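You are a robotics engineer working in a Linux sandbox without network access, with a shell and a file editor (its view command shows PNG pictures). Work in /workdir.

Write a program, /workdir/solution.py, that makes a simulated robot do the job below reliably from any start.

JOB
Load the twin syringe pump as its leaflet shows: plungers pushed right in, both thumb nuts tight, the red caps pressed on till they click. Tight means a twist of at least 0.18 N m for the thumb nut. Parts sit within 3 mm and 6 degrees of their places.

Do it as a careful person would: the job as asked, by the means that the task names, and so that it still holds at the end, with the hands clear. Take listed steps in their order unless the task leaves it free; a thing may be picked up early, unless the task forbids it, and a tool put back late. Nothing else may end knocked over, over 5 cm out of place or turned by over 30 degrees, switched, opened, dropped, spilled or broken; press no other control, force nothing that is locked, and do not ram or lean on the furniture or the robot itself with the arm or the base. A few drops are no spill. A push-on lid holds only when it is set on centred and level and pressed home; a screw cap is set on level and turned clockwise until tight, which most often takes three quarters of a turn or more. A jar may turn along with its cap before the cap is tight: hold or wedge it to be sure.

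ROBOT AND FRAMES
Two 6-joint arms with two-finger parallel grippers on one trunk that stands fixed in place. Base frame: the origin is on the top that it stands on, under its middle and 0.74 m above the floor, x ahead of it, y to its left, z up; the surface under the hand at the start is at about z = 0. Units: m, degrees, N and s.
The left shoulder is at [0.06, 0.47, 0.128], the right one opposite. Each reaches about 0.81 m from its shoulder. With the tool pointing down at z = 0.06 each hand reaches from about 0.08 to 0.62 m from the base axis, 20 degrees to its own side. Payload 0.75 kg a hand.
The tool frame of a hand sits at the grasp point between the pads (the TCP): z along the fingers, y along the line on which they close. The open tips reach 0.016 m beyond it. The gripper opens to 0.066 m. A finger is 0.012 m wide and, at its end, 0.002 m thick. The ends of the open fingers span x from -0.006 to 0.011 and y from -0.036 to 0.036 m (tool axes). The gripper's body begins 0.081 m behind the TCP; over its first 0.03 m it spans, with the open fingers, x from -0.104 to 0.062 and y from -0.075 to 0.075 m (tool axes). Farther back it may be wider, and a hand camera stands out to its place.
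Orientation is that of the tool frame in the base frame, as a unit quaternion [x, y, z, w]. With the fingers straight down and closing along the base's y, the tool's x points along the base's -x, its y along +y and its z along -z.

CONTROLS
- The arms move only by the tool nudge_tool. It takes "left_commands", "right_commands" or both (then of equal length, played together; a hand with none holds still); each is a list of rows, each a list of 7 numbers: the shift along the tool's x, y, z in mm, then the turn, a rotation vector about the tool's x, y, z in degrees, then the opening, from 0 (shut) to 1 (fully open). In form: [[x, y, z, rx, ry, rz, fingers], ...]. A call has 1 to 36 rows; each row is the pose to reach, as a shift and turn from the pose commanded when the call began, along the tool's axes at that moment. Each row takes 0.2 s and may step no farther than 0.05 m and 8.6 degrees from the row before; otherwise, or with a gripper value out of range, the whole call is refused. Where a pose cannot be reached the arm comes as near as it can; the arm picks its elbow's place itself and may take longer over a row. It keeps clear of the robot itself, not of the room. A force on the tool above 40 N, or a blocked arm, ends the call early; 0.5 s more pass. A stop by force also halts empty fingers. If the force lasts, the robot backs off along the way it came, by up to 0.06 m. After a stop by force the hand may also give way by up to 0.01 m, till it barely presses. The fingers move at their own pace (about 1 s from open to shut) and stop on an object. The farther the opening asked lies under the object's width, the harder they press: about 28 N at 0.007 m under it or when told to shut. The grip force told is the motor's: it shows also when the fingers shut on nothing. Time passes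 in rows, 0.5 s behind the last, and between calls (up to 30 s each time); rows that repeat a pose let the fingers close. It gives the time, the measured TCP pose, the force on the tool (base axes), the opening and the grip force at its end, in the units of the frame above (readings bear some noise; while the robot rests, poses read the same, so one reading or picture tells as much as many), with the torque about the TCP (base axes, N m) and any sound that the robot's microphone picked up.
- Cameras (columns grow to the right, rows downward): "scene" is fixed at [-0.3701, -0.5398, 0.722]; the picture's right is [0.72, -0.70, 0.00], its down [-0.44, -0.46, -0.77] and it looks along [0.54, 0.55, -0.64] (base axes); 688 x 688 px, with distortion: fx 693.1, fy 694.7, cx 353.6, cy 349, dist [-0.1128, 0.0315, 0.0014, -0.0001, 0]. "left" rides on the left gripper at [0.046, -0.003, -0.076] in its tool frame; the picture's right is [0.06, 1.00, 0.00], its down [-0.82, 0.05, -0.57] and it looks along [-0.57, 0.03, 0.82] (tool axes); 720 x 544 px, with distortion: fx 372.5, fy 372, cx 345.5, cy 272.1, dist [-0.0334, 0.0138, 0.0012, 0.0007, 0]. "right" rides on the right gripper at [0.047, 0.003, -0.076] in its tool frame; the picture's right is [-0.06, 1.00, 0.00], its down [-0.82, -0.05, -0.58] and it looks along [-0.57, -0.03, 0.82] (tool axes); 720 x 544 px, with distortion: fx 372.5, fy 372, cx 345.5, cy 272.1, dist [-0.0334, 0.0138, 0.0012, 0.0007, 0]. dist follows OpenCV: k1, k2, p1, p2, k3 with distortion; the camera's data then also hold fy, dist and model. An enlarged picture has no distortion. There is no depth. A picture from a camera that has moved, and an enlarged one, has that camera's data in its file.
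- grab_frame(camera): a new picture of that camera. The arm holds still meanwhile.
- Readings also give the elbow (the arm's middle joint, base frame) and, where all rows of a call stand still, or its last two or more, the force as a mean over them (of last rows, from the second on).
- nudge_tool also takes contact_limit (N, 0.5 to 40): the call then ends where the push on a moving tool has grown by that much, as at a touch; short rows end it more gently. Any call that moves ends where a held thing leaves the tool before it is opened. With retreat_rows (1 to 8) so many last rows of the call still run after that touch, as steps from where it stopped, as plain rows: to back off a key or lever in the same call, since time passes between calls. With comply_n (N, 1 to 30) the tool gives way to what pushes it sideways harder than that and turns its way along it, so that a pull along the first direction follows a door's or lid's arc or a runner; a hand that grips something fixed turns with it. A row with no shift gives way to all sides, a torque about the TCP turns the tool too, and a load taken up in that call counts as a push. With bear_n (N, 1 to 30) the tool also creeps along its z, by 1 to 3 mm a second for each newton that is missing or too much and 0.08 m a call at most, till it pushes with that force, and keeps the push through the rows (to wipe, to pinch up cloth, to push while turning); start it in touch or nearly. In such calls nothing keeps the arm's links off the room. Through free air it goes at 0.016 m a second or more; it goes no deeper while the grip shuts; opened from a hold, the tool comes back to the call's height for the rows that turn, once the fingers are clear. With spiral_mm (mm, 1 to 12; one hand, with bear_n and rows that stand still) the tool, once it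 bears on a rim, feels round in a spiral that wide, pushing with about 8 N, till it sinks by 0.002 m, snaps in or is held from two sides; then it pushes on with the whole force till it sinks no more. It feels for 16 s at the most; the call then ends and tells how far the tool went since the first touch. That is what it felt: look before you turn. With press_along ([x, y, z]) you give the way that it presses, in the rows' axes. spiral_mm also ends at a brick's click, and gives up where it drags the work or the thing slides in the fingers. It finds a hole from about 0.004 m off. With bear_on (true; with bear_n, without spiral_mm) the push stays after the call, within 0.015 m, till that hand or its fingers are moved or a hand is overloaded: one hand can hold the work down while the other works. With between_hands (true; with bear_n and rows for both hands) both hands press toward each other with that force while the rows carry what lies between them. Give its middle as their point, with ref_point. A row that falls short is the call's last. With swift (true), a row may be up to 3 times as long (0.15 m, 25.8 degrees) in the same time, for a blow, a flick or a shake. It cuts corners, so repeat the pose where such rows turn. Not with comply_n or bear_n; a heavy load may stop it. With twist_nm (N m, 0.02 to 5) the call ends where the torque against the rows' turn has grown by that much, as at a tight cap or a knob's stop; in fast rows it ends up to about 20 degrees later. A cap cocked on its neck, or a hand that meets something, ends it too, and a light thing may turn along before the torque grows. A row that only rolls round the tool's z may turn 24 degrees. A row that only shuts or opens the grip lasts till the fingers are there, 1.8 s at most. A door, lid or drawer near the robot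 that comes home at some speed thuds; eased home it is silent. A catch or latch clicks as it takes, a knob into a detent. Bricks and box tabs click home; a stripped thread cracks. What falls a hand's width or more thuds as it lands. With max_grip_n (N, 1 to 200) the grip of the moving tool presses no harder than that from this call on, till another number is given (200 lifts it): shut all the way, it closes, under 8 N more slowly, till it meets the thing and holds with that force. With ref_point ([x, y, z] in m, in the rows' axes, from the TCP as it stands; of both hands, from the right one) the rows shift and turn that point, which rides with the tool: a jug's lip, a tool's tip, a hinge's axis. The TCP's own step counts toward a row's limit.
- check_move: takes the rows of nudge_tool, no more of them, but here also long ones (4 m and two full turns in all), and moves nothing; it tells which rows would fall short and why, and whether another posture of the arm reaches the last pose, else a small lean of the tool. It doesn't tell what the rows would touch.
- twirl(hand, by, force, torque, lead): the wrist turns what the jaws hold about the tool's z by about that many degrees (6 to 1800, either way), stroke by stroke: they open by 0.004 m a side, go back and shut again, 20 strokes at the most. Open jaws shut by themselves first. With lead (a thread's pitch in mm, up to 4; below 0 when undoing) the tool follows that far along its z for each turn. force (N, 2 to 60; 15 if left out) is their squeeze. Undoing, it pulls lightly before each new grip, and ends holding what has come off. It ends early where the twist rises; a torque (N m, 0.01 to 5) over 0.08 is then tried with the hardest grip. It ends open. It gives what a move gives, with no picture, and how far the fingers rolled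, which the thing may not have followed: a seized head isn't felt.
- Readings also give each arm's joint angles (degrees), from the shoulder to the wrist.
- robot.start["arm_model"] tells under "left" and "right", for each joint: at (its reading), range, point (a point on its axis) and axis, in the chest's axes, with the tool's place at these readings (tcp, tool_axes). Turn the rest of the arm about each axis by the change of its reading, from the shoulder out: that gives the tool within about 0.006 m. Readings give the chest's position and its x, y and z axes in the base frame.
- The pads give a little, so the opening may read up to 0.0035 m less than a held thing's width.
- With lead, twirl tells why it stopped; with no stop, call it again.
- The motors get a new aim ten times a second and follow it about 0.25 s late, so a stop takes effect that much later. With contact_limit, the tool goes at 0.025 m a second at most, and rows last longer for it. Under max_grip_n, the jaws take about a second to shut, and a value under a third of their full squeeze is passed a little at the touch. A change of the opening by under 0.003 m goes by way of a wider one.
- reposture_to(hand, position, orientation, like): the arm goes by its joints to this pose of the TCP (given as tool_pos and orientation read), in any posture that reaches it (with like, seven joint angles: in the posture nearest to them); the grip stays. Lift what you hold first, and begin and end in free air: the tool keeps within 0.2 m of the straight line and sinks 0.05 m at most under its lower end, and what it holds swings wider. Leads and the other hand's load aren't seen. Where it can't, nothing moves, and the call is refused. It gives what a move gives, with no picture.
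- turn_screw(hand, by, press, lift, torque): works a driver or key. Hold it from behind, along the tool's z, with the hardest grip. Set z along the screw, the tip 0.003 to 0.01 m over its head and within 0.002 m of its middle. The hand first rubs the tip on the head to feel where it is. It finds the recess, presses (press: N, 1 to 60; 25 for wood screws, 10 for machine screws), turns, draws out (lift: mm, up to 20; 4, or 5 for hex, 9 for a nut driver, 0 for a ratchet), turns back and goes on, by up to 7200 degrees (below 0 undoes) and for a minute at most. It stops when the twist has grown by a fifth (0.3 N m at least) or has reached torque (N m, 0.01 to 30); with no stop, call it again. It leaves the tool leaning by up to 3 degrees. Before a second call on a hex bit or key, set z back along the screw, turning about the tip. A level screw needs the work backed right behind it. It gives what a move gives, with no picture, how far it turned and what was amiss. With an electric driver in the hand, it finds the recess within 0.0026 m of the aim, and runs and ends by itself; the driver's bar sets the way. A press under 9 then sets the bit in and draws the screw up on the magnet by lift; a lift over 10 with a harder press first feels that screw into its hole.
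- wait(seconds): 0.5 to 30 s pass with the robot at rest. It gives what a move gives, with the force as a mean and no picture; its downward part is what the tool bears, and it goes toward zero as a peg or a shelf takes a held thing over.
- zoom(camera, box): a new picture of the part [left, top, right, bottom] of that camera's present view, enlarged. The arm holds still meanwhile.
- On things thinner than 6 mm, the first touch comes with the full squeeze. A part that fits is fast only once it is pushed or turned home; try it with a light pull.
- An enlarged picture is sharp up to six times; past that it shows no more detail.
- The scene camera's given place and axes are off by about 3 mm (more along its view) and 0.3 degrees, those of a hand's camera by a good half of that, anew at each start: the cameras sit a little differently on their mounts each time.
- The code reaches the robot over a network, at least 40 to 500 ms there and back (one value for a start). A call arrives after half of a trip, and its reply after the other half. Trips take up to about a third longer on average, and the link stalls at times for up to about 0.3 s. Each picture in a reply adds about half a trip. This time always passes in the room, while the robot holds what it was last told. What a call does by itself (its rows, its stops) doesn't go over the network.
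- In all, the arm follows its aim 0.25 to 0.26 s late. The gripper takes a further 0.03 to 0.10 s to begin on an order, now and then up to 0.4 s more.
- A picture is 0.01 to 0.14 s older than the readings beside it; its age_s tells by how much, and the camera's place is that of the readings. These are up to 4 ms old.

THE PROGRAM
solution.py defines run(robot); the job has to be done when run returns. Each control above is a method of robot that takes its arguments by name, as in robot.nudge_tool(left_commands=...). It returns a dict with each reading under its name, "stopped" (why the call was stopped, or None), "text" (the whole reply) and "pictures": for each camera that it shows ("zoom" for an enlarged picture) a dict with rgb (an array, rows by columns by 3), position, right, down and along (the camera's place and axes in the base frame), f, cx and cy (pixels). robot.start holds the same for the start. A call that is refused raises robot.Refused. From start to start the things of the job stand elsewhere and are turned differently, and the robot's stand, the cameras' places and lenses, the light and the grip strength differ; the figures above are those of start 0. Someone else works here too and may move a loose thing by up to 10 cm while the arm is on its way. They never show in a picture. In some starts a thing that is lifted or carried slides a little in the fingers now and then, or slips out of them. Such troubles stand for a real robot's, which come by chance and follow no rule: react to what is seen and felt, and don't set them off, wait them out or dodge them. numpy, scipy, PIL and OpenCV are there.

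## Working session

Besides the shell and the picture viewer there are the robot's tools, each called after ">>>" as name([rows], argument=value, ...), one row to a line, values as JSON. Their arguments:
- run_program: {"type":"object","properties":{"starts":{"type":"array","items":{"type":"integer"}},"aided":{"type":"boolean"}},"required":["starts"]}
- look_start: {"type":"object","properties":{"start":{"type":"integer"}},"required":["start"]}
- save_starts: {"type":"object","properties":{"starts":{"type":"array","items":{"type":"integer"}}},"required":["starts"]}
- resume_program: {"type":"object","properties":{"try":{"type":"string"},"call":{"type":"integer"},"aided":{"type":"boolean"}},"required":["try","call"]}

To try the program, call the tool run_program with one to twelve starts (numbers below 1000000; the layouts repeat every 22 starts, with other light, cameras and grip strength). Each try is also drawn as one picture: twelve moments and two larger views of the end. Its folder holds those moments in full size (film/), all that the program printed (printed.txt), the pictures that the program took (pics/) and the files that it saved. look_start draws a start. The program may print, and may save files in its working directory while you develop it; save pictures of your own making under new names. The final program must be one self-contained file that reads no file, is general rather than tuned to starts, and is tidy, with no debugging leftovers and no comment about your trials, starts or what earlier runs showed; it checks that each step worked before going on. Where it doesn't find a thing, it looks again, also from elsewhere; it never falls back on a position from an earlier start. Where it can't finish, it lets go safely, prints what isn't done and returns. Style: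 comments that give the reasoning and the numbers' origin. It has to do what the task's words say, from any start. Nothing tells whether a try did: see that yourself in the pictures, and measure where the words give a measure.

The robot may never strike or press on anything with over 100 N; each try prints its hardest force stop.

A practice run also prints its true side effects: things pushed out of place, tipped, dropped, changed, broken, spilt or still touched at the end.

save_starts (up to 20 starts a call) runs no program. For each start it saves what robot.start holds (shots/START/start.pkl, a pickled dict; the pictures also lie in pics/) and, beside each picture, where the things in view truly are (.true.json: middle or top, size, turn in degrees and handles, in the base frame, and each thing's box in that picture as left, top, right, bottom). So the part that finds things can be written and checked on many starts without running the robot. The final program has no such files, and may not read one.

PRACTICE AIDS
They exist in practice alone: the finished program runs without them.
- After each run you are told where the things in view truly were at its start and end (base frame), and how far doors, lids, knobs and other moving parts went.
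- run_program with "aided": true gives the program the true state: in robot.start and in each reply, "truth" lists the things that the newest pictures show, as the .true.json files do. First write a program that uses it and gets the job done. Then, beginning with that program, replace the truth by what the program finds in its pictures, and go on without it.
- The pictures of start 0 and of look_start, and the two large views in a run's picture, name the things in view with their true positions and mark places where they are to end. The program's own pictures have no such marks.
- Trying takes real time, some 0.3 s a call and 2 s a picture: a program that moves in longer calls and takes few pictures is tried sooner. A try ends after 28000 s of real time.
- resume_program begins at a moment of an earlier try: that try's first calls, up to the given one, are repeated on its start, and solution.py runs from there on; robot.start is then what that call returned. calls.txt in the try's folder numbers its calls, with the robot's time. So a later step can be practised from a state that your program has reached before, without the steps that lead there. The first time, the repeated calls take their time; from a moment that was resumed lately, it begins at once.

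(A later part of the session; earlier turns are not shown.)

```bash
cd /workdir; wc -l src/*.py; cat src/40_arm.py
```

```text
   161 src/10_geometry.py
   178 src/20_models.py
   284 src/30_vision.py
    86 src/35_belief.py
   290 src/40_arm.py
   134 src/45_world.py
   312 src/50_plan.py
   162 src/55_find.py
   245 src/60_task.py
   255 src/70_job.py
  2107 total
# ----------------------------------------------------------------------------------------------
# The arms.
# ----------------------------------------------------------------------------------------------

# Links in m, from the robot's arm model: the upper arm runs 0.3 up and 0.06 ahead to the elbow.
UPPER_ARM, CRANK, FOREARM, HAND = np.hypot(.06, .3), np.degrees(np.arctan2(.06, .3)), 0.3, 0.2
# The joints' ranges less a few degrees. Near 0 the wrist's pitch is singular, so it stays above 15.
LOWEST, HIGHEST = np.array([-170, -98, 30, -170, 15, -168]), np.array([170, 66, 168, 170, 120, 168])
FULL_OPENING = 0.066
# N m a degree with which each joint's motor pulls toward its aim.
STIFFNESS = np.array([0.75, 4.6, 4.0, 1.35, 0.65, 0.2])
# What the joints' true angles differ from their readings by: a part that stays for the whole start
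# (degrees, then m of the shoulder's place), and a part that changes with the posture.
LASTING = np.r_[1.2, 1.2, 1.2, 2.5, 2.5, 2.5, 3 * MM, 3 * MM, 2 * MM]
PASSING = np.r_[.3, .3, .3, .7, .7, .7, 1.5 * MM, 1.5 * MM, 1.5 * MM]


class Trouble(Exception):
    """A step did not go as meant; the text says what was seen or felt."""


class Arm:
    """One arm: its kinematics, its errors in the filter, and moves that allow for its friction.

    Joint angles are six, in degrees, each positive about its own axis.
    """

    found = True

    def __init__(self, robot, belief, name):
        self.robot, self.belief, self.name = robot, belief, name
        self.shoulder = np.array([0.06, 0.47 if name == 'left' else -0.47, 0.128])
        self.slot, self.errors = belief.enrol(self, 18), np.zeros(18)
        belief.reset(self.slot, np.diag(np.r_[LASTING, PASSING] ** 2))
        self.sounds = []
        self.note(robot.start)
        self.aim, self.looked_at = self.angles, self.angles
        self.play = np.zeros(6)
        self.fingers = min(self.opening / FULL_OPENING, 1)
        self.load = self.width = self.source = None  # the part held, its width there, and where it lay
        self.eye = Body(belief, name)
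        self.mount, self.pictures = inv(self.read) @ Picture(robot.start['pictures'][name]).given, 0
        self.eye.put(self.pose() @ self.mount, spread(1.8, 0.25), self)

    def forward(self, q):
        elbow = shift(self.shoulder) @ spin(Z, q[0]) @ spin(Y, q[1]) @ shift([.06, 0, .3])
        wrist = elbow @ spin(Y, q[2]) @ shift(FOREARM * Z)
        return wrist @ spin(Z, q[3]) @ spin(Y, q[4]) @ spin(Z, q[5]) @ shift(HAND * Z)

    def inverse(self, poses):
        """Joint angles for one pose or many, elbow up; beyond reach the elbow is left straight."""
        wrist = poses[..., :3, 3] - HAND * poses[..., :3, 2] - self.shoulder
        out, up = np.hypot(wrist[..., 0], wrist[..., 1]), wrist[..., 2]
        bend = np.arccos(np.clip((out ** 2 + up ** 2 - UPPER_ARM ** 2 - FOREARM ** 2)
                                 / (2 * UPPER_ARM * FOREARM), -1, 1))
        yaw = np.arctan2(wrist[..., 1], wrist[..., 0])
        lean = np.arctan2(out, up) - np.arctan2(FOREARM * np.sin(bend), UPPER_ARM + FOREARM * np.cos(bend))
        forearm = Rotation.from_euler('ZY', np.stack([yaw, lean + bend], -1)).as_matrix()
        W = np.swapaxes(forearm, -1, -2) @ poses[..., :3, :3]
        q = [yaw, lean, bend, np.arctan2(W[..., 1, 2], W[..., 0, 2]), np.arccos(np.clip(W[..., 2, 2], -1, 1)),
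             np.arctan2(W[..., 2, 1], -W[..., 2, 0])]
        return np.degrees(np.stack(q, -1)) + [0, -CRANK, CRANK, 0, 0, 0]

    def note(self, reply):
        self.reply = reply
        turn = Rotation.from_quat(reply[self.name + '_orientation']).as_matrix()
        self.read = frame(turn, reply[self.name + '_tool_pos'])
        self.angles = self.inverse(self.read)
        self.opening = reply[self.name + '_opening']
        self.force = np.array(reply[self.name + '_force'])
        for line in reply['text'].splitlines():
            if line.startswith('heard:'):
                self.sounds += re.findall('snap|pop', line)

    def pose(self, angles=None):
        """Where the tool truly is at these readings, as far as is known."""
        error = self.errors[:9] + self.errors[9:]
        return shift(error[6:]) @ self.forward((self.angles if angles is None else angles) + error[:6])

    def angles_for(self, poses):
        """The readings at which the tool truly is at these poses."""
        error = self.errors[:9] + self.errors[9:]
        return self.inverse(shift(-error[6:]) @ poses) - error[:6]

    def reaches(self, poses):
        q = self.angles_for(poses)
        return np.all((q > LOWEST) & (q < HIGHEST), -1)

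    def forearms(self, poses):
        """Points along the forearm for each of these tool poses."""
        yaw, lean = np.radians(self.angles_for(poses)[:, :2] + [0, CRANK]).T
        elbow = self.shoulder + UPPER_ARM * np.c_[np.sin(lean) * np.cos(yaw), np.sin(lean) * np.sin(yaw), np.cos(lean)]
        return np.linspace(elbow, poses[:, :3, 3] - HAND * poses[:, :3, 2], 7, axis=1)

    def slope(self):
        own = np.kron(np.eye(2), self.pose()[:3, :3].T) @ np.c_[self.jacobian(np.zeros(3)), np.eye(6, 3)]
        slope = np.zeros((6, len(self.belief.covariance)))
        slope[:, self.slot] = np.tile(own, 2)
        return slope

    def correct(self, change):
        self.errors = self.errors + change

    def note_picture(self, picture):
        """Takes the readings from a picture's camera pose, and loosens the filter for the way since
        the last: the posture's share of the error is forgotten over about 60 degrees of travel."""
        # The camera's pose is given more finely than the tool's; where it sits is averaged over pictures.
        self.pictures += 1
        self.mount = between(self.mount, inv(self.read) @ picture.given, 1 / self.pictures)
        self.angles = self.inverse(picture.given @ inv(self.mount))
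        kept = np.exp(-(np.linalg.norm(self.angles - self.looked_at) + 0.5) / 60)
        passing, covariance = slice(self.slot.start + 9, self.slot.stop), self.belief.covariance
        covariance[passing] *= kept
        covariance[:, passing] *= kept
        covariance[passing, passing] += np.diag(PASSING ** 2) * (1 - kept ** 2)
        self.errors[9:] *= kept
        self.looked_at = self.angles

    def friction(self):
        """How far (degrees) each joint trails its aim, as measured on slow ramps up and down.

        The shoulder's grows with the weight that it bears, and so with the wrist's reach.
        """
        pose = self.pose()
        reach = np.hypot(*(pose[:3, 3] - HAND * pose[:3, 2] - self.shoulder)[:2])
        return np.array([0.33, max(1.5 * reach, 0.4), 0.45, 0.1, 0.1, 0.33])

    def send(self, aims, **options):
        """Sends joint aims as rows. Gives why the robot stopped them, or None."""
        aims = list(aims)
        while aims:
            start = self.forward(self.aim)
            # A row's turn counts from the call's start, so a call has to end short of half a turn.
            turned = np.cumsum([apart(self.forward(a), self.forward(b))[1] for a, b in zip([self.aim] + aims, aims)])
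            count = min((turned < 165).sum(), 36)
            batch, aims = aims[:count], aims[count:]
            steps = [step_between(start, self.forward(aim)) for aim in batch]
            rows = [[*map(float, np.r_[s[:3] / MM, np.degrees(s[3:]), self.fingers])] for s in steps]
            try:
                self.note(self.robot.nudge_tool(**{self.name + '_commands': rows}, **options))
            except self.robot.Refused as refusal:
                raise Trouble(f'the {self.name} arm refused a move: {refusal}') from None
            if self.reply['stopped']:
                self.aim, self.play = self.angles, np.zeros(6)
                return self.reply['stopped']
            self.aim = batch[-1]
        return None

    def follow(self, path):
        """Moves through these readings. A joint that turns back is first led across its friction."""
        band, play, passed, aim, aims = 0.85 * self.friction(), self.play, self.angles, self.aim, []
        for angles in path:
            step = np.where(np.abs(angles - passed) > 0.03, angles - passed, 0)
            led = np.where(step > 0, np.maximum(play, band), np.where(step < 0, np.minimum(play, -band), play))
            aim, play, passed = aim + step + led - play, led, passed + step
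            aims.append(aim)
        stopped = self.send(aims + aims[-1:] * (len(aims) > 2))
        if not stopped:
            short = np.abs(path[-1] - path[0]).max() < 4
            self.play = np.clip(play + short * (passed - self.angles), -1.5 * band, 1.5 * band)
        return stopped

    def travel(self, path):
        stopped = self.follow(path)
        if stopped:
            raise Trouble(f'the {self.name} arm was stopped on its way: {stopped}')

    def line(self, pose, pace=10 * MM):
        """Readings along the straight line from here to a pose, a row (0.2 s) apart."""
        here = self.pose()
        distance, turn = apart(here, pose)
        rows = int(max(distance / pace, turn / 3)) + 1
        return self.angles_for(np.array([between(here, pose, (k + 1) / rows) for k in range(rows)]))

    def jacobian(self, point):
        """How a point of the tool shifts, and the tool turns (base axes), for a degree of each joint."""
        here = self.pose() @ shift(point)
        steps = [step_between(here, self.pose(self.angles + 0.01 * j) @ shift(point)) for j in np.eye(6)]
        return np.kron(np.eye(2), here[:3, :3]) @ np.transpose(steps) / 0.01

    def miss(self, pose, point, free):
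        """The shift (base axes) that a point of the tool lacks; along `free` it counts a fifth."""
        miss = apply(pose, point) - apply(self.pose(), point)
        return miss - 0.8 * free * (miss @ free)

    def trim(self, pose, point, free):
        """A small correction. The big joints stick and then jump, so the wrist does what it can."""
        here = self.pose()
        lacking = np.r_[apply(pose, point) - apply(here, point), here[:3, :3] @ step_between(here, pose)[3:]]
        weights = np.eye(6) / np.radians(1)
        weights[:3, :3] = (np.eye(3) - 0.8 * np.outer(free, free)) / (0.3 * MM)
        slope = weights @ self.jacobian(point)
        reluctance = np.diag(1 / np.array([.15, .1, .15, 1, 1, 1]) ** 2)
        step = np.linalg.solve(slope.T @ slope + reluctance, slope.T @ weights @ lacking)
        before, change = self.angles, step + self.lead(step, 0.7) - self.play
        stopped = self.send(np.linspace(self.aim, self.aim + change, 6)[1:])
        if stopped:
            raise Trouble(f'the {self.name} arm was stopped: {stopped}')
        band = 1.3 * self.friction()
        self.play = np.clip(self.play + change - (self.angles - before), -band, band)

    def lead(self, step, share):
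        """The lead over their friction that the joints need for this step; a slight one asks less."""
        band = share * self.friction()
        full = np.where(step > 0, np.maximum(self.play, band), np.minimum(self.play, -band))
        return self.play + np.minimum(np.abs(step) / 0.08, 1) * (full - self.play)

    def settle(self, pose, within=1 * MM, point=np.zeros(3), free=np.zeros(3), tries=7):
        """Goes straight to a pose in free air, then corrects till a point of the tool is there.

        Each move scatters by about 1 mm, so the corrections go on till one happens to end well.
        """
        slack = self.aim - self.angles - self.play
        for _ in range(tries):
            distance, turn = apart(self.pose() @ shift(point), pose @ shift(point))
            if np.linalg.norm(self.miss(pose, point, free)) < within and turn < 0.6 + 0.4 * within / MM:
                break
            if distance > 3.5 * MM or turn > 1:
                self.travel(self.line(pose))
            else:
                self.trim(pose, point, free)
            if self.borne(-Z, point, slack + self.play) > 8:  # it stands on something: this is as low as it gets
                say('   settle stands on something', self.miss(pose, point, free) * 1e3, self.force)
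                self.relieve(slack)
                break

    def give(self, point):
        """The degrees by which each joint yields to a newton, or a newton metre, at a point of the tool."""
        return np.degrees(self.jacobian(point).T) / STIFFNESS[:, None]

    def borne(self, way, point, free_lag):
        """The force (N) that holds a point of the tool up along `way`.

        The reported force is mostly the big joints' friction (up to 20 N upward), so the load is
        reckoned from how much more the joints lag behind their aims than they do in free air.
        """
        # What each joint tells is blurred by its friction, by a seat's side forces (2 N, 0.1 N m) and
        # by the scatter of each call's aim, which is large in the joints of a stretched arm.
        give, scatter = self.give(point), np.linalg.inv(self.jacobian(np.zeros(3)))
        blur = (np.diag(0.5 * self.friction() + 0.1) ** 2 + give * np.repeat([2, 0.1], 3) ** 2 @ give.T
                + scatter @ spread(0.7, 0.3) @ scatter.T)
        bend = give[:, :3] @ way
        weights = np.linalg.solve(blur, bend)
        return max(weights @ (self.aim - self.angles - free_lag) / (weights @ bend), self.force[2] - 20)

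    def relieve(self, slack):
        self.send(np.linspace(self.aim, self.angles + slack, 4)[1:])
        self.play = np.zeros(6)

    def push(self, goal, way, force, point):
        """Moves along `way` to the pose `goal`, or till a point of the tool is held up with so many
        newtons, and then takes the load off. Gives the distance that was left."""
        def at(short):
            return self.angles_for(shift(-way * short) @ goal)

        def distance():
            return (apply(goal, point) - apply(self.pose(), point)) @ way
        left = aimed = distance()
        slack, lead = self.aim - self.angles - self.play, self.lead(at(left - 3 * MM) - at(left), 0.85)
        borne, heard, begun = 0, len(self.sounds), left
        while left > 0.5 * MM and borne < force and aimed > -0.03 and 'snap' not in self.sounds[heard:]:
            # Strides grow once the mouth of a seat is passed, and shrink with the load (about 1 N a mm).
            aimed -= min(np.clip(0.6 * (begun - left), 3 * MM, 9 * MM), left + 0.5 * MM, (force + 1 - borne) * 0.8 * MM)
            # The soft wrist is led by what the load bends it.
            aim = at(aimed) + slack + lead + 0.8 * max(borne, 0) * (self.give(point)[:, :3] @ way) * [0, 0, 0, 1, 1, 1]
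            if self.send(np.linspace(self.aim, aim, 5)[1:]):
                return distance()
            left, borne = distance(), self.borne(way, point, slack + lead)
            say('   push left %.1f borne %.1f' % (left * 1e3, borne), (apply(self.pose(), point) - apply(goal, point) + way * left) * 1e3, step_between(goal, self.pose())[3:] * 57.3, 'F', self.force)
        self.play = lead
        if borne > 2 and 'snap' not in self.sounds[heard:]:  # a pull of 1 N would undo a snap
            self.relieve(slack)
        return left

    def roll(self, degrees):
        """Turns the last joint alone; gives the torque (N m) that it then bears, friction included."""
        stopped = self.send(np.linspace(self.aim, self.aim + np.eye(6)[5] * degrees, int(abs(degrees) / 20) + 2)[1:])
        # Pads that slip round a tight nut count as a loss of the held thing; the torque tells the rest.
        if stopped and 'left the tool' not in stopped:
            raise Trouble(f'the {self.name} wrist was stopped: {stopped}')
        self.play[5] = np.sign(degrees) * self.friction()[5]
        return -self.forward(self.angles)[:3, 2] @ self.reply[self.name + '_ft_torque']

    def holding(self):
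        """Whether the fingers stand as wide as the load; their pads give by up to 3.5 mm."""
        return -0.006 < self.opening - self.width < 0.004

    def grip(self, opening, squeeze=200):
        self.fingers = float(np.clip(opening / FULL_OPENING, 0, 1))
        return self.send([self.aim] * 2, max_grip_n=squeeze)
```

```bash
cd /workdir; cat src/60_task.py
```

```text
# ----------------------------------------------------------------------------------------------
# Handling: taking a part up, bringing it to a pose, letting it go.
# ----------------------------------------------------------------------------------------------

class Hands:
    def __init__(self, robot):
        self.robot, self.world = robot, World(robot)

    def go(self, arm, pose):
        arm.travel(route(self.world, arm, pose))

    def park(self, arm):
        pose = tool_pose([0.33, arm.shoulder[1], 0.33], 0)
        if apart(arm.pose(), pose)[0] > 0.04:
            self.go(arm, pose)

    def take_turn(self, arm):
        for other in self.world.arms:
            if other is not arm:
                self.park(other)

    def scan(self, eye, things, points=None, hints=()):
        """One picture, searched for those of these things that are lost; true if none is left."""
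        world = self.world
        picture = world.picture(eye, points, closest=6)
        world.match(picture, eye, world.landmarks)
        finder = Finder(world, picture, eye)
        return all([thing.found or finder.find(thing, hints) for thing in things])

    def hover(self, point, distance):
        """Brings a free hand's camera over a point; gives that camera, if any can get there."""
        view = lookout(self.world, point, distance)
        if view:
            self.take_turn(view[0])
            view[0].grip(FULL_OPENING)
            self.go(*view)
            return view[0].eye

    def search(self, things, near=None, hints=()):
        """Looks for lost things: where one was last, with the scene camera, then all over the table."""
        world = self.world

        def from_above(x, y, distance):
            eye = self.hover([x, y, 0.01], distance)
            return eye and self.scan(eye, things, hints=hints)
        if near is not None and from_above(*near[:2], 0.27):
            return
        for arm in world.arms:
            self.park(arm)
        for y0, y1 in ((-500, 50), (-100, 450)) if world.known() else ((-500, 450),):
            if self.scan(world.scene, things, box('mat', -50, 480, y0, y1, 0, 60).corners, hints):
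                return
        # Till the leaflet is known, the hands stay higher than its top.
        distance = 0.33 if world.known(LEAFLET) else 0.42
        for y, x in itertools.product((-0.36, -0.18, 0, 0.18, 0.36), (0.28, 0.08)):
            if from_above(x, y, distance):
                return
        raise Trouble('not found: ' + ', '.join(thing.name for thing in things if not thing.found))

    def orient(self, eye, cap):
        """A cap's outline is the same either way round, but its groove lies 2 mm off its middle,
        toward the open end. True if the groove shows."""
        picture = self.world.picture(eye, apply(cap.pose(), CAP.corners), closest=4)
        if not self.world.match(picture, eye, [cap]):
            return False
        pose = inv(eye.pose()) @ cap.pose()
        facing = 6.5 * MM * unit(inv(pose)[:3, 3] * [1, 0, 1])
        offsets = np.arange(-3.5, 3.5, 0.1) * MM
        rings = [rot(Y, a) @ facing + CAP.middle + np.outer(offsets, Y) for a in range(-40, 41, 10)]
        u = np.clip(picture.project(apply(pose, rings)) + 0.5, 0, picture.size - 1).astype(int)
        red = picture.rgb[u[..., 1], u[..., 0], 0].mean(0)
        say('groove', offsets[red.argmin()] * 1e3, red.min() / np.median(red))
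        if offsets[red.argmin()] > 0:
            cap.put(cap.pose() @ shift(2 * CAP.middle) @ spin(Z, 180), spread(2, 3))
        return red.min() < 0.9 * np.median(red)

    def locate(self, parts):
        """Finds parts and confirms each in a further, closer picture: two views also fix its height."""
        world, doubtful, near = self.world, list(parts), None
        world.decoys, fresh = [], set()
        for _ in range(len(parts) + 6):
            lost = [part for part in doubtful if not part.found]
            if lost:
                self.search(lost, near)
                fresh.update(lost)
            part = doubtful[0]
            near = part.middle()
            eye = self.hover(near, 0.2)
            if eye is None:
                raise Trouble(f'the {part.name} lies out of reach')
            picture = world.picture(eye)
            world.match(picture, eye, world.landmarks)
            for other in list(doubtful):
                seen = apply(inv(eye.pose()), other.middle())
                if np.linalg.norm(seen) < 0.3 and picture.shows(picture.project(seen), 40):
                    other.loosen(lying(other.pose(), 1.5, 2, 1))
                    if world.match(picture, eye, [other]) and (other.shape is not CAP or self.orient(eye, other)):
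                        doubtful.remove(other)
            if not doubtful:
                return
            if part in doubtful:
                part.lose()
                if not Finder(world, picture, eye).find(part) and part in fresh:
                    world.decoys.append(near)
                fresh.add(part)
        raise Trouble(f'the {doubtful[0].name} does not show clearly')

    def relocate(self, part, *hints):
        """Finds a part afresh. Moved along its length, it would still half fit where it was."""
        if part.found:
            near, hints = part.middle(), (part.pose(), *hints)
            part.lose()
            self.search([part], near, hints)
        self.locate([part])

    def survey(self):
        world = self.world
        for arm in world.arms:
            arm.grip(FULL_OPENING)
            arm.travel(sweep(arm, [arm.angles, raised(arm, arm.angles, max(0.33 - arm.pose()[2, 3], 0.01))]))
        for arm in world.arms:
            self.park(arm)
            world.calibrate(arm)
        self.search(world.things[:3])
        world.mat_end = world.pump.middle()[1] - 0.62  # the pump stands that far from it
        self.locate(world.things[3:])

    def see(self, arm, thing, *landmarks):
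        """Looks at a thing with a hand's camera; true if it and the first landmark are where expected."""
        points = None if landmarks else apply(thing.pose(), thing.shape.corners)
        # A pinch lets a part slide between the pads and pivot on them: mostly a little, at times far.
        for slide in (1, 6) if thing is arm.load else (0,):
            own = adjoint(inv(thing.local))
            thing.loosen(own @ spread([1, 0.1, 1], [0.2, 2, 0.2]) @ own.T * slide ** 2)
            seen = self.world.look(arm.eye, [thing, *landmarks], points, closest=1.3)
            if thing in seen:
                break
        return all(one in seen for one in (thing, *landmarks[:1]))

    def check(self, arm, thing, *landmarks):
        expected = thing.pose()
        if not self.see(arm, thing, *landmarks):
            names = ' and the '.join(one.name for one in (thing, *landmarks[:1]))
            raise Trouble(f'the picture does not show the {names} as expected')
        if apart(expected, thing.pose())[1] > 120:
            raise Trouble(f'the {thing.name} is the other way round than it seemed')

    def reach(self, part, hold):
        """Brings the open fingers round a part, looking at it three times on the way down."""
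        arm, arm.width = hold.arm, part.shape.widths[hold.grip]

        def tool(height):
            return shift(height * Z) @ part.pose() @ hold.twin @ part.shape.grips[hold.grip]
        self.take_turn(arm)
        arm.grip(hold.opening)
        self.go(arm, tool(0.055))
        for height, within in ((0.055, 8 * MM), (0.022, (hold.opening - arm.width) / 8), (0, 1 * MM)):
            arm.settle(tool(height), within)
            self.check(arm, part)
        arm.settle(tool(0), 1 * MM)
        if apart(arm.pose(), tool(0))[0] > 3.5 * MM:
            raise Trouble(f'the fingers do not get round the {part.name}')

    def pick(self, part, hold):
        arm = hold.arm
        self.reach(part, hold)
        arm.grip(0)
        arm.load, arm.source = part, part.pose()
        # As the pads shut they may turn it and it may pivot on them, but it hardly rolls between them.
        own = adjoint(frame((inv(part.pose() @ hold.twin) @ arm.pose())[:3, :3]))
        part.put(part.pose() @ hold.twin, own @ spread(1.5, [0.8, 2, 2]) @ own.T, arm)
        if not arm.holding():
            raise Trouble(f'the fingers have not closed on the {part.name}')

    def lift(self, arm):
        arm.travel(arm.line(shift(0.05 * Z) @ arm.pose(), 8 * MM))
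        self.check(arm, arm.load)
        say('held', arm.load.local[:3, 3] * 1e3, arm.opening, arm.reply[arm.name + '_finger_force'])

    def let_go(self, arm):
        part, arm.load = arm.load, None
        part.put(part.pose(), spread(1.5, 2))
        arm.grip(arm.width + LOOSE)

    def withdraw(self, arm):
        arm.travel(arm.line(shift(0.045 * Z) @ arm.pose(), 8 * MM))

    def lay_down(self, arm, wanted):
        """Lowers the held part till something bears it, at the wanted pose or on a free spot near it."""
        part = arm.load
        for _ in range(3):
            tool, held = set_aside(self.world, arm, wanted), part.local
            self.go(arm, shift(0.045 * Z) @ tool)
            self.check(arm, part)
            if apart(held, part.local)[1] < 4:  # else it has pivoted on the way
                break
        tool = tool @ held @ inv(part.local)
        for height in (0.028, 0.012):
            arm.travel(arm.line(shift(height * Z) @ tool))
        arm.push(shift(-0.008 * Z) @ tool, -Z, 6, apply(part.local, part.shape.middle))
        self.let_go(arm)
        if abs(arm.pose()[2, 1]) > 0.3:  # one finger is under the part: it has to slide out
            arm.travel(arm.line(arm.pose() @ shift(-0.02 * Z)))
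        self.withdraw(arm)

    def fetch(self, part, seat, approach):
        """Gets a part into a hand that can bring it to its seat, by way of the table if need be."""
        for _ in range(6):
            hold, spot = plan(self.world, part, seat, approach, movable=True)
            if hold is None:
                raise Trouble(f'no hand can take the {part.name} as it lies')
            self.pick(part, hold)
            self.lift(hold.arm)
            if spot is None:
                return hold.arm
            self.lay_down(hold.arm, spot)
            if not self.see(hold.arm, part):
                self.relocate(part)
        raise Trouble(f'the {part.name} does not come to lie as a hand needs it')

    def free(self, arm):
        """Empties a hand after some trouble, and takes it up and away."""
        if arm.load and arm.holding():
            self.lay_down(arm, arm.source)
        elif arm.load:
            self.let_go(arm)
        elif arm.fingers == 0:
            arm.grip(arm.opening + LOOSE)
        if arm.pose()[2, 3] < 0.15:
            self.withdraw(arm)

    def recover(self):
        """Clears the hands after some trouble, and makes sure of the pump and the board."""
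        world = self.world
        for arm in world.arms:
            self.free(arm)
        for arm in world.arms:
            self.park(arm)
        picture = world.picture(world.scene, box('mat', -50, 480, -500, 450, 0, 60).corners)
        seen = world.match(picture, world.scene, world.landmarks)
        for landmark in world.landmarks:
            if landmark not in seen:
                near = landmark.middle() if landmark.found else None
                landmark.lose()
                self.search([landmark], near)
```

```bash
cd /workdir; cat src/70_job.py; cat dev/tail.py dev/x1.py dev/x5.py dev/x3.py
```

```text
# ----------------------------------------------------------------------------------------------
# The job, in the leaflet's order.
# ----------------------------------------------------------------------------------------------

class Seat:
    """A part's place on the pump, in mm in the pump's frame, and how the part gets there.

    It goes in along `way`, led by its point `nose`. At `gap` short of the place it is still 3 to
    4 mm clear of everything. It has to be aimed to within `fit`, may be pushed with `force` (N),
    and is home when it is seen less than `slack` short: caught on anything, it would be more.
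    """

    def __init__(self, shape, place, way, gap, fit, slack, force=10, nose=(0, 0, 0)):
        self.shape, self.pose, self.way, self.force = shape, shift(np.array(place) * MM), way, force
        self.gap, self.fit, self.slack, self.nose = gap * MM, fit * MM, slack * MM, np.array(nose) * MM


# A nut drops over its stud's pilot to a height of 100 mm, and is tight 6 mm further down.
NUT_TRAVEL = 5.8 * MM
# N m: the 0.18 that is asked, a fifth more for the wrist's gears, and three times a mean reading's
# scatter. A weak grip slips before that; then two strokes that reach the first two terms will do.
TIGHT_TWIST, SLIP_TWIST = 0.27, 0.22
SEATS = ([Seat(BARREL, (x, -5.5, 75), -Z, 12, 1, 2.5) for x in (-34, 34)]
         + [Seat(BAR, (0, 12, 85.2), -Z, 24, 1.3, 3), Seat(NUT, (0, 12, 100), -Z, 9, 0.9, 2)]
         + [Seat(PLUNGER, (x, -49.5, 75.3), Y, 89, 0.9, 1.5, 5, (0, 125, 0)) for x in (-34, 34)]
         + [Seat(YOKE, (0, -66.2, 59.2), -Z, 50, 1.2, 3), Seat(NUT, (0, -66.2, 100), -Z, 9, 0.9, 2)]
         + [Seat(CAP, (x, 86, 75), -Y, 11, 1, 2, 7) for x in (-34, 34)])


class Job(Hands):
    def __init__(self, robot):
        super().__init__(robot)
        self.done, self.troubled, self.troubles = [], None, collections.Counter()

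    def goal(self, seat, short=0.0):
        return self.world.pump.pose() @ shift(-seat.way * short) @ seat.pose

    def approach(self, seat):
        """Shifts from a seat at which the hand has to be free: on its way in, and up from there."""
        way = self.world.pump.pose()[:3, :3] @ seat.way
        return [-way * short for short in (0, seat.gap / 2, seat.gap + 0.03)] + [0.03 * Z]

    def offset(self, part, seat):
        """How far a part's middle is short of its place, and how far to the side of it."""
        offset = apply(inv(self.goal(seat)), part.middle()) - part.shape.middle
        return -offset @ seat.way, np.linalg.norm(np.cross(offset, seat.way))

    def engaged(self, part, seat):
        """Whether a part is on its way into a seat, so that it can only go in or out along it."""
        short, aside = self.offset(part, seat)
        return -0.01 < short < seat.gap - 3 * MM and aside < 5 * MM

    def stance(self, arm, seat, twins):
        """The twin of the held part with which the hand is best placed at the seat."""
        part = arm.load
        tools = self.goal(seat) @ twins @ inv(part.local)
        cost = stances(arm, Room(self.world, part), tools, arm.width + 0.002, self.approach(seat))
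        if not np.isfinite(cost.min()):
            raise Trouble(f'the {part.name} sits in the hand so that it cannot go to its place')
        return twins[cost.argmin()]

    def aim(self, arm, seat, twin, landmarks):
        """Brings the held part to the mouth of its seat, by looks and moves."""
        part, nose = arm.load, apply(inv(twin), seat.nose)
        way = self.goal(seat)[:3, :3] @ seat.way
        # A run-up in one direction takes the play out of the joints.
        for extra, within in [(20, 5 * MM), (9, 3 * MM)] + [(0, 0.85 * seat.fit)] * 5:
            def goal():
                return self.goal(seat, seat.gap + extra * MM) @ twin @ inv(part.local)
            arm.settle(goal(), within, apply(part.local, nose), way)
            # The fingers hide much of the pump: one poor picture of it is no reason to give up.
            if not self.see(arm, part, *landmarks) and extra < 20:
                self.check(arm, part, *landmarks)
            self.stance(arm, seat, twin[None])
            miss = arm.miss(goal(), apply(part.local, nose), way)
            say('align', miss / MM, step_between(goal(), arm.pose())[3:] * 57.3)
            if not extra and np.linalg.norm(miss) < seat.fit and apart(goal(), arm.pose())[1] < 1.5:
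                return

    def drive(self, arm, seat, twin, landmarks):
        """Pushes the held part on into its seat, while that gains ground. True if it is home."""
        part, way = arm.load, self.goal(seat)[:3, :3] @ seat.way
        short = self.offset(part, seat)[0]
        # The first stretch goes straight on as it was aimed; after that the seat guides the part.
        past = 4 * MM if seat.way[1] else 1 * MM  # what goes in downward needs no pressing
        goal = shift(way * min(short + past, 0.06)) @ arm.pose()
        while True:
            before, arm.sounds = short, []
            left = arm.push(goal, way, seat.force, apply(part.local @ inv(twin), seat.nose))
            if arm.sounds[-1:] == ['snap']:
                return True
            self.check(arm, part, *landmarks)
            short, aside = self.offset(part, seat)
            say('  == pushed left %.1f short %.1f aside %.1f' % (left / MM, short / MM, aside / MM))
            if short < seat.slack and aside < 4 * MM and seat.shape is not CAP:
                return True
            if before - short < 2 * MM:
                return False
            goal = self.goal(seat, -4 * MM) @ twin @ inv(part.local)

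    def insert(self, arm, seat):
        """Brings the held part into its seat; where it catches, it is drawn back and aimed anew."""
        part, way = arm.load, self.goal(seat)[:3, :3] @ seat.way
        # Plungers and caps go onto a barrel, which has some play in its saddles.
        landmarks = [self.world.pump] + [barrel for barrel in self.world.known(BARREL)
                                         if seat.way[1] and self.offset(barrel, seat)[1] < 0.01]
        twin = self.stance(arm, seat, part.shape.twins)
        if not self.engaged(part, seat):
            self.go(arm, self.goal(seat, seat.gap + 0.035) @ twin @ inv(part.local))
        for _ in range(4):
            home = False
            try:
                if not self.engaged(part, seat):
                    self.aim(arm, seat, twin, landmarks)
                home = self.drive(arm, seat, twin, landmarks)
                if home:
                    return
            finally:
                if not home and arm.holding():
                    back = seat.gap + 0.03 - self.offset(part, seat)[0]
                    arm.travel(arm.line(shift(-way * back) @ arm.pose(), 5 * MM))
        raise Trouble(f'the {part.name} does not go into its place')

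    def stroke(self, arm, stride, friction):
        """Turns a gripped nut till the wrist's range ends, the nut is tight or the pads slip round it.
        Gives the highest twist that three readings in a row bear out."""
        twists, borne_out, step, anchor = [0, 0], 0, 5, arm.pose()
        while arm.angles[5] < 150 and borne_out < TIGHT_TWIST:
            twists.append(arm.roll(min(step, 156 - arm.angles[5])) - friction)
            borne_out, level = max(borne_out, np.mean(twists[-3:])), max(twists[-2:])
            if level < 0.1:
                step, anchor = stride, arm.pose()
            else:
                step = np.clip((TIGHT_TWIST - level) / 0.012, 2, 15)
            if apart(anchor, arm.pose())[0] > 2 * MM or arm.opening < arm.width - 4 * MM:  # slipping pads walk off
                break
        say(friction, np.round(twists, 2).tolist())
        return borne_out

    def tighten(self, arm, nut, seat):
        """Screws a nut down its stud in strokes of the wrist, taking a new grip for each."""
        running, reached = [], [0, 0]
        for _ in range(14):
            arm.roll(-158 - arm.angles[5])
            running += [arm.roll(3) for _ in range(1 if running else 3)]
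            nut.loosen(spread([0.1, 0.1, 1], 0.1))
            self.check(arm, nut, self.world.pump)
            height, tool = self.offset(nut, seat)[0], arm.pose()
            say('stroke', height * 1e3, self.offset(nut, seat)[1] * 1e3)
            upright = frame(turn_onto(tool[:3, 2], -Z) @ tool[:3, :3], self.goal(seat, height + 0.02)[:3, 3])
            if np.linalg.norm(arm.miss(upright, 0.012 * Z, Z)) > 6 * MM:
                raise Trouble('the fingers have slid off the thumb nut')
            arm.settle(upright, 1 * MM, 0.012 * Z, Z)
            arm.grip(0)
            # At the end the twist can rise by 0.3 N m in 18 degrees, so the last two turns go in short steps.
            stride = 156 if height > 2.3 * MM - NUT_TRAVEL and max(reached) < 0.1 else 15
            reached = sorted([*reached, self.stroke(arm, stride, np.mean(running))])
            arm.grip(arm.width + LOOSE)
            if reached[-1] >= TIGHT_TWIST or reached[-2] >= SLIP_TWIST:
                return
        raise Trouble('the thumb nut does not get tight')

    def install(self, part, seat):
        pump, goal, approach = self.world.pump, self.goal(seat), self.approach(seat)
        if self.engaged(part, seat):
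            hold, _ = plan(self.world, part, goal, approach, movable=False)
            if hold is None:
                raise Trouble(f'no hand can get at the {part.name} in its place')
            arm = hold.arm
            # A nut may be on its thread already: it must not be pulled at.
            (self.reach if seat.shape is NUT else self.pick)(part, hold)
        else:
            arm = self.fetch(part, goal, approach)
        if arm.load:
            self.insert(arm, seat)
            self.let_go(arm)
        part.put(part.pose(), spread(1.5, 2), pump)
        if seat.shape is NUT:
            self.tighten(arm, part, seat)
        self.withdraw(arm)
        self.check(arm, part, pump)
        short, aside = self.offset(part, seat)
        say('  == released', part.name, short * 1e3, aside * 1e3, arm.sounds)
        short += NUT_TRAVEL * (seat.shape is NUT)
        if seat.shape is CAP and arm.sounds[-1:] != ['snap']:
            raise Trouble('the cap has popped off its catch again')
        if short > seat.slack + 0.5 * MM or aside > 3.5 * MM:
            raise Trouble(f'the {part.name} is {np.hypot(short, aside) / MM:.0f} mm off its place')

    def choose(self, seat):
        """The part for a seat: one that is in it already, else the least troubled, else the nearest."""
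        def rank(part):
            if not part.found:
                return True, self.troubles[part], 1
            return (not self.engaged(part, seat), self.troubles[part],
                    np.linalg.norm(part.middle() - self.goal(seat)[:3, 3]))
        return min((part for part in self.world.things if part.shape is seat.shape and part not in self.done), key=rank)

    def review(self, part):
        """Looks at things anew after trouble with a part. Till the bar is on, the barrels lie loose."""
        loose = self.done[:] if len(self.done) < 3 else []
        self.recover()
        self.relocate(part, self.goal(SEATS[len(self.done)]))  # it may have dropped into its seat
        if loose:
            self.locate(loose)
        for barrel, seat in zip(loose, SEATS):
            if np.abs(self.offset(barrel, seat)).max() > 4 * MM:
                self.done = self.done[:SEATS.index(seat)]
            else:
                barrel.put(barrel.pose(), spread(1.5, 2), self.world.pump)

    def step(self):
        """Fills the next seat. After trouble it looks at things anew, and may go on with a like part."""
        part = self.troubled
        try:
            if part:
                self.review(part)
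            seat = SEATS[len(self.done)]
            part = self.choose(seat)
            if not part.found:
                self.locate([part])
            self.install(part, seat)
            self.done.append(part)
            self.troubled = None
        except Trouble as trouble:
            say('TROUBLE', trouble)
            self.troubles[part] += 1
            if self.troubles[part] > 7:
                raise
            print(f'trying again: {trouble}')
            self.troubled = part

    def work(self):
        self.survey()
        while len(self.done) < len(SEATS):
            self.step()

    def finish(self):
        for arm in self.world.arms:
            try:
                self.free(arm)
                self.park(arm)
            except Trouble as trouble:
                print(f'the {arm.name} hand is not clear: {trouble}')


def run(robot):
    job = Job(robot)
    try:
        job.work()
    except Trouble as trouble:
        print(f'giving up: {trouble}')
    job.finish()
    for seat in SEATS[len(job.done):]:
        print(f'not done: {seat.shape.name}')

# ======================================================================= DEV TAIL
import sys, os, time, pickle
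sys.path.insert(0, '/workdir/dev')
np.set_printoptions(precision=1, suppress=True, linewidth=170)
DEV = dict(calls=0, pic=0, t0=time.time(), fit=None, quiet=False)
def say(*a):
    with open('log.txt', 'a') as o: print('[%d]' % DEV['calls'], *a, file=o)
class Spy:
    def __init__(s, robot): s._r = robot; s.start = robot.start; s.Refused = robot.Refused
    def __getattr__(s, n):
        f = getattr(s._r, n)
        def g(**k):
            r = f(**k); DEV['calls'] += 1; DEV['last'] = r
            with open('replies.txt', 'a') as o: o.write('--- %d %s %s\n%s\n' % (DEV['calls'], n, {a: b for a, b in k.items() if 'commands' not in a}, r['text']))
            if r.get('stopped'): say('STOPPED', n, r['stopped'])
            for l in r['text'].split('\n'):
                if 'sound' in l or 'heard' in l: say('SOUND', l)
            return r
        return g
def draw(fit, gap=3):
    pic = fit.picture; im = pic.rgb.copy(); im[pic.hidden > 0] = im[pic.hidden > 0] // 4 * 3 + np.uint8([20, 0, 20])
    try:
        e = Edges(pic, fit.placed(), list(range(len(fit.things))), gap); u, _ = fit.linearise(e)
        for p, s in zip(u, e.signed): cv2.circle(im, tuple(np.round(p).astype(int)), 0, (255, 0, 255) if s else (0, 255, 255), 1)
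    except Exception as x: pass
    return im
U6 = np.r_[1e3, 1e3, 1e3, 57.3, 57.3, 57.3]
_fit, _match, _picture = World.fit, World.match, World.picture
def fit_(s, *a, **k):
    r = _fit(s, *a, **k); DEV['fit'] = r[0]; DEV['fits'].append((r[0], [t.name for t in a[2]])); return r
def picture_(s, eye, *a, **k):
    p = _picture(s, eye, *a, **k); os.makedirs('v', exist_ok=True)
    DEV['shot'] = DEV['last']['pictures']['zoom']
    return p
def match_(s, picture, eye, things, *a, **k):
    DEV['fits'] = []; t = time.time(); b = {x: inv(eye.pose()) @ x.pose() for x in s.known()}; e0 = eye.pose()
    seen = _match(s, picture, eye, things, *a, **k)
    txt = ' | '.join(' '.join('%s %.2f/%d' % (n[:5], f.support[i], f.count[i]) for i, n in enumerate(names)) for f, names in DEV['fits'])
    say('look', eye.name, txt, 'cam', step_between(e0, eye.pose()) * U6, '%.1fs' % (time.time() - t))
    if DEV['fits']: cv2.imwrite('v/%04d.jpg' % DEV['calls'], draw(DEV['fit'])[..., ::-1], [cv2.IMWRITE_JPEG_QUALITY, 92])
    with open('v/%04d.pkl' % DEV['calls'], 'wb') as o:
        sh = {k: v for k, v in DEV['shot'].items() if k != 'rgb'}
        pickle.dump(dict(shot=sh, jpg=cv2.imencode('.jpg', picture.rgb[..., ::-1], [cv2.IMWRITE_JPEG_QUALITY, 97, cv2.IMWRITE_JPEG_SAMPLING_FACTOR, cv2.IMWRITE_JPEG_SAMPLING_FACTOR_444])[1], eye=eye.name, cam=eye.pose(), mount=eye.local,
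            opening=eye.parent.opening if eye.parent else None, angles=eye.parent.angles if eye.parent else None,
            things=[(x.name, inv(eye.pose()) @ x.pose(), b.get(x), x in seen, x.parent.name if x.parent else None) for x in s.known()]), o)
    return seen
DEV['fits'] = []
World.fit, World.match, World.picture = fit_, match_, picture_
SHAPES = {k: v for k, v in globals().items() if isinstance(v, Shape)}
CLASSES = {k: v for k, v in globals().items() if isinstance(v, type) and v.__module__ == Shape.__module__}
def save(job, tag):
    class P(pickle.Pickler):
        def persistent_id(s, o):
            if isinstance(o, Spy): return 'robot'
            if isinstance(o, Shape): return [k for k, v in SHAPES.items() if v is o][0]
            if isinstance(o, type) and CLASSES.get(o.__name__) is o: return 'class ' + o.__name__
    os.makedirs('ck', exist_ok=True)
    w = job.world
    for a in w.arms: a.reply = {k: v for k, v in a.reply.items() if k != 'pictures'}
    with open('ck/%d.pkl' % DEV['calls'], 'wb') as o: P(o).dump((job, {k: v for k, v in w.robot.start.items()} if not os.path.exists('ck/start') else None))
    if not os.path.exists('ck/start'): open('ck/start', 'w').write(str(DEV['calls']))
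    say('CHECKPOINT', tag)
def load(path, robot):
    class U(pickle.Unpickler):
        def persistent_load(s, k): return robot if k == 'robot' else CLASSES[k[6:]] if k.startswith('class ') else SHAPES[k]
    d = os.path.dirname(path)
    robot.start = U(open(d + '/' + open(d + '/start').read() + '.pkl', 'rb')).load()[1]
    DEV['calls'] = int(os.path.basename(path)[:-4])
    job = U(open(path, 'rb')).load()[0]
    for o, d in [(job, dict(troubled=None, troubles=collections.Counter())), (job.world, dict(decoys=[], mat_end=job.world.pump.middle()[1] - .62))] + [(a, dict(width=None, source=None)) for a in job.world.arms]:
        for k, v in d.items():
            if not hasattr(o, k): setattr(o, k, v)
    return job
def truth_init(w, tr):
    def put(shape, T, d): [t for t in w.things if t.shape is shape and not t.found][0].put(T, d)
    bs = [np.array(t['centre']) for t in tr if t['name'] == 'syringe barrel']
    for t in tr:
        c = np.array(t['centre']); n = t['name']
        if n == 'syringe pump': put(PUMP, shift(c * [1, 1, 0] + [0, 0, .007]), spread([1, 1, .1], [.05, .05, .3]))
        if n == 'syringe barrel': put(BARREL, shift(c - [0, .0495, 0]), spread([1, 1, 1], [1, .1, 1]))
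        if n == 'plunger': put(PLUNGER, shift(c - [0, .0625, 0]), spread([1, 1, 1], [1, .1, 1]))
        if n == 'tip cap': put(CAP, shift(c - [0, .011, 0]), spread([1, 1, 1], [1, .1, 1]))
        if n == 'thumb nut': put(NUT, shift(c - [0, 0, .007]), spread(1, [1 + t['tilt'], 1 + t['tilt'], .1]))
        if n == 'clamp bar': put(BAR, frame(rot(Z, t['yaw'] + 90), c - [0, 0, .0045]), spread(1, 1 + t['tilt']))
        if n == 'pusher yoke': put(YOKE, frame(rot(Z, t['yaw'] + 90), c) @ shift([0, -.007, -.0175]), spread(1, 1 + t['tilt']))
    put(BOARD, shift(np.mean(bs, 0) * [1, 1, 0] + [.055, -.091, 0]), spread([2, 2, .1], [.05, .05, 1.5]))

_send=Arm.send
def send_(s,aims,**k):
    aims=list(aims); b=(s.aim,s.angles); r=_send(s,aims,**k)
    w=np.r_[s.reply[s.name+'_force'],s.reply[s.name+'_ft_torque']]
    with open('joints.pkl','ab') as o: pickle.dump(dict(call=DEV['calls'],arm=s.name,aim0=b[0],q0=b[1],aims=np.array(aims),q=s.angles,tau=-np.degrees(s.jacobian(np.zeros(3)).T@w),load=s.load and s.load.name,stop=r,tag=DEV.get('tag')),o)
    return r
Arm.send=send_
def status(job,thing,tag=''):
    T=inv(job.world.pump.pose())@thing.pose(); say('  ==',tag,thing.name,T[:3,3]*1e3,'y',T[:3,1]*57.3,'z',T[:3,2]*57.3)
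def S(*p): return shift(np.array(p)*MM)
def begin(robot):
    job=Job(Spy(robot)); job.survey(); return job
def snap(job,eye,points,closest):
    job.world.match(job.world.picture(eye,points,closest),eye,[])
# drop test: the fingers are opened at a random row of a loaded move; a seat that keeps failing is skipped
import random
_run=run; _step=Job.step; _follow=Arm.follow; _go=Hands.go
DROPS=3
def go_(s,arm,pose):
    k=len(s.done)
    if arm.load and k in DEV['plan'] and random.random()<.65:
        DEV['plan'].remove(k); path=route(s.world,arm,pose); cut=random.randrange(1,len(path)+1)
        arm.travel(path[:cut]); say('DROP',arm.load.name,'row',cut,'of',len(path),'at',arm.load.middle()*1e3)
        arm.grip(arm.width+.008); arm.grip(0)
        raise Trouble('test drop')
    _go(s,arm,pose)
Hands.go=go_
def truth(tag,name):
    r=DEV['robot'].grab_frame(camera='scene'); key={'barrel':'barrel','cap':'tip cap','yoke':'yoke'}.get(name,name)
    say('TRUTH',tag,[(np.round(np.array(t['centre'])*1e3).tolist(),t.get('yaw'),t.get('tilt')) for t in r.get('truth',[]) if key in t['name']])
_relocate=Hands.relocate
def relocate_(s,part,*h):
    truth('before',part.name); _relocate(s,part,*h); T=part.pose(); say('RELOCATED',part.name,part.middle()*1e3,'up in its axes',T[2,:3]*100)
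Hands.relocate=relocate_
def step_(s):
    k=len(s.done); DEV['tries'][k]+=1
    if DEV['tries'][k]>5:
        say('SKIP seat',k)
        part=s.troubled or s.choose(SEATS[k]); s.recover(); s.done.append(part); s.troubled=None; return
    save(s,'seat %d %s'%(k,SEATS[k].shape.name)); _step(s)
Job.step=step_
def run(robot):
    random.seed(str(robot.start['left_tool_pos'])+SEED)
    DEV['plan']=[random.choice([3,7])]+random.sample([0,1,2,4,5,6,8,9],DROPS-1); DEV['tries']=collections.Counter(); DEV['robot']=Spy(robot); say('DROPS AT',DEV['plan'],os.getcwd())
    try: _run(DEV['robot'])
    except Exception:
        import traceback; say('CRASH',traceback.format_exc()); raise
    say('END')
SEED='a'
_run=run; _step=Job.step
CAP_TROUBLES=5
def step_(s):
    if sum(s.troubles.values())>=CAP_TROUBLES: raise Trouble('dev cap')
    save(s,'seat %d %s'%(len(s.done),SEATS[len(s.done)].shape.name)); _step(s)
Job.step=step_
def run(robot):
    try: _run(Spy(robot))
    except Exception:
        import traceback; say('CRASH',traceback.format_exc()); raise
    say('END')
```

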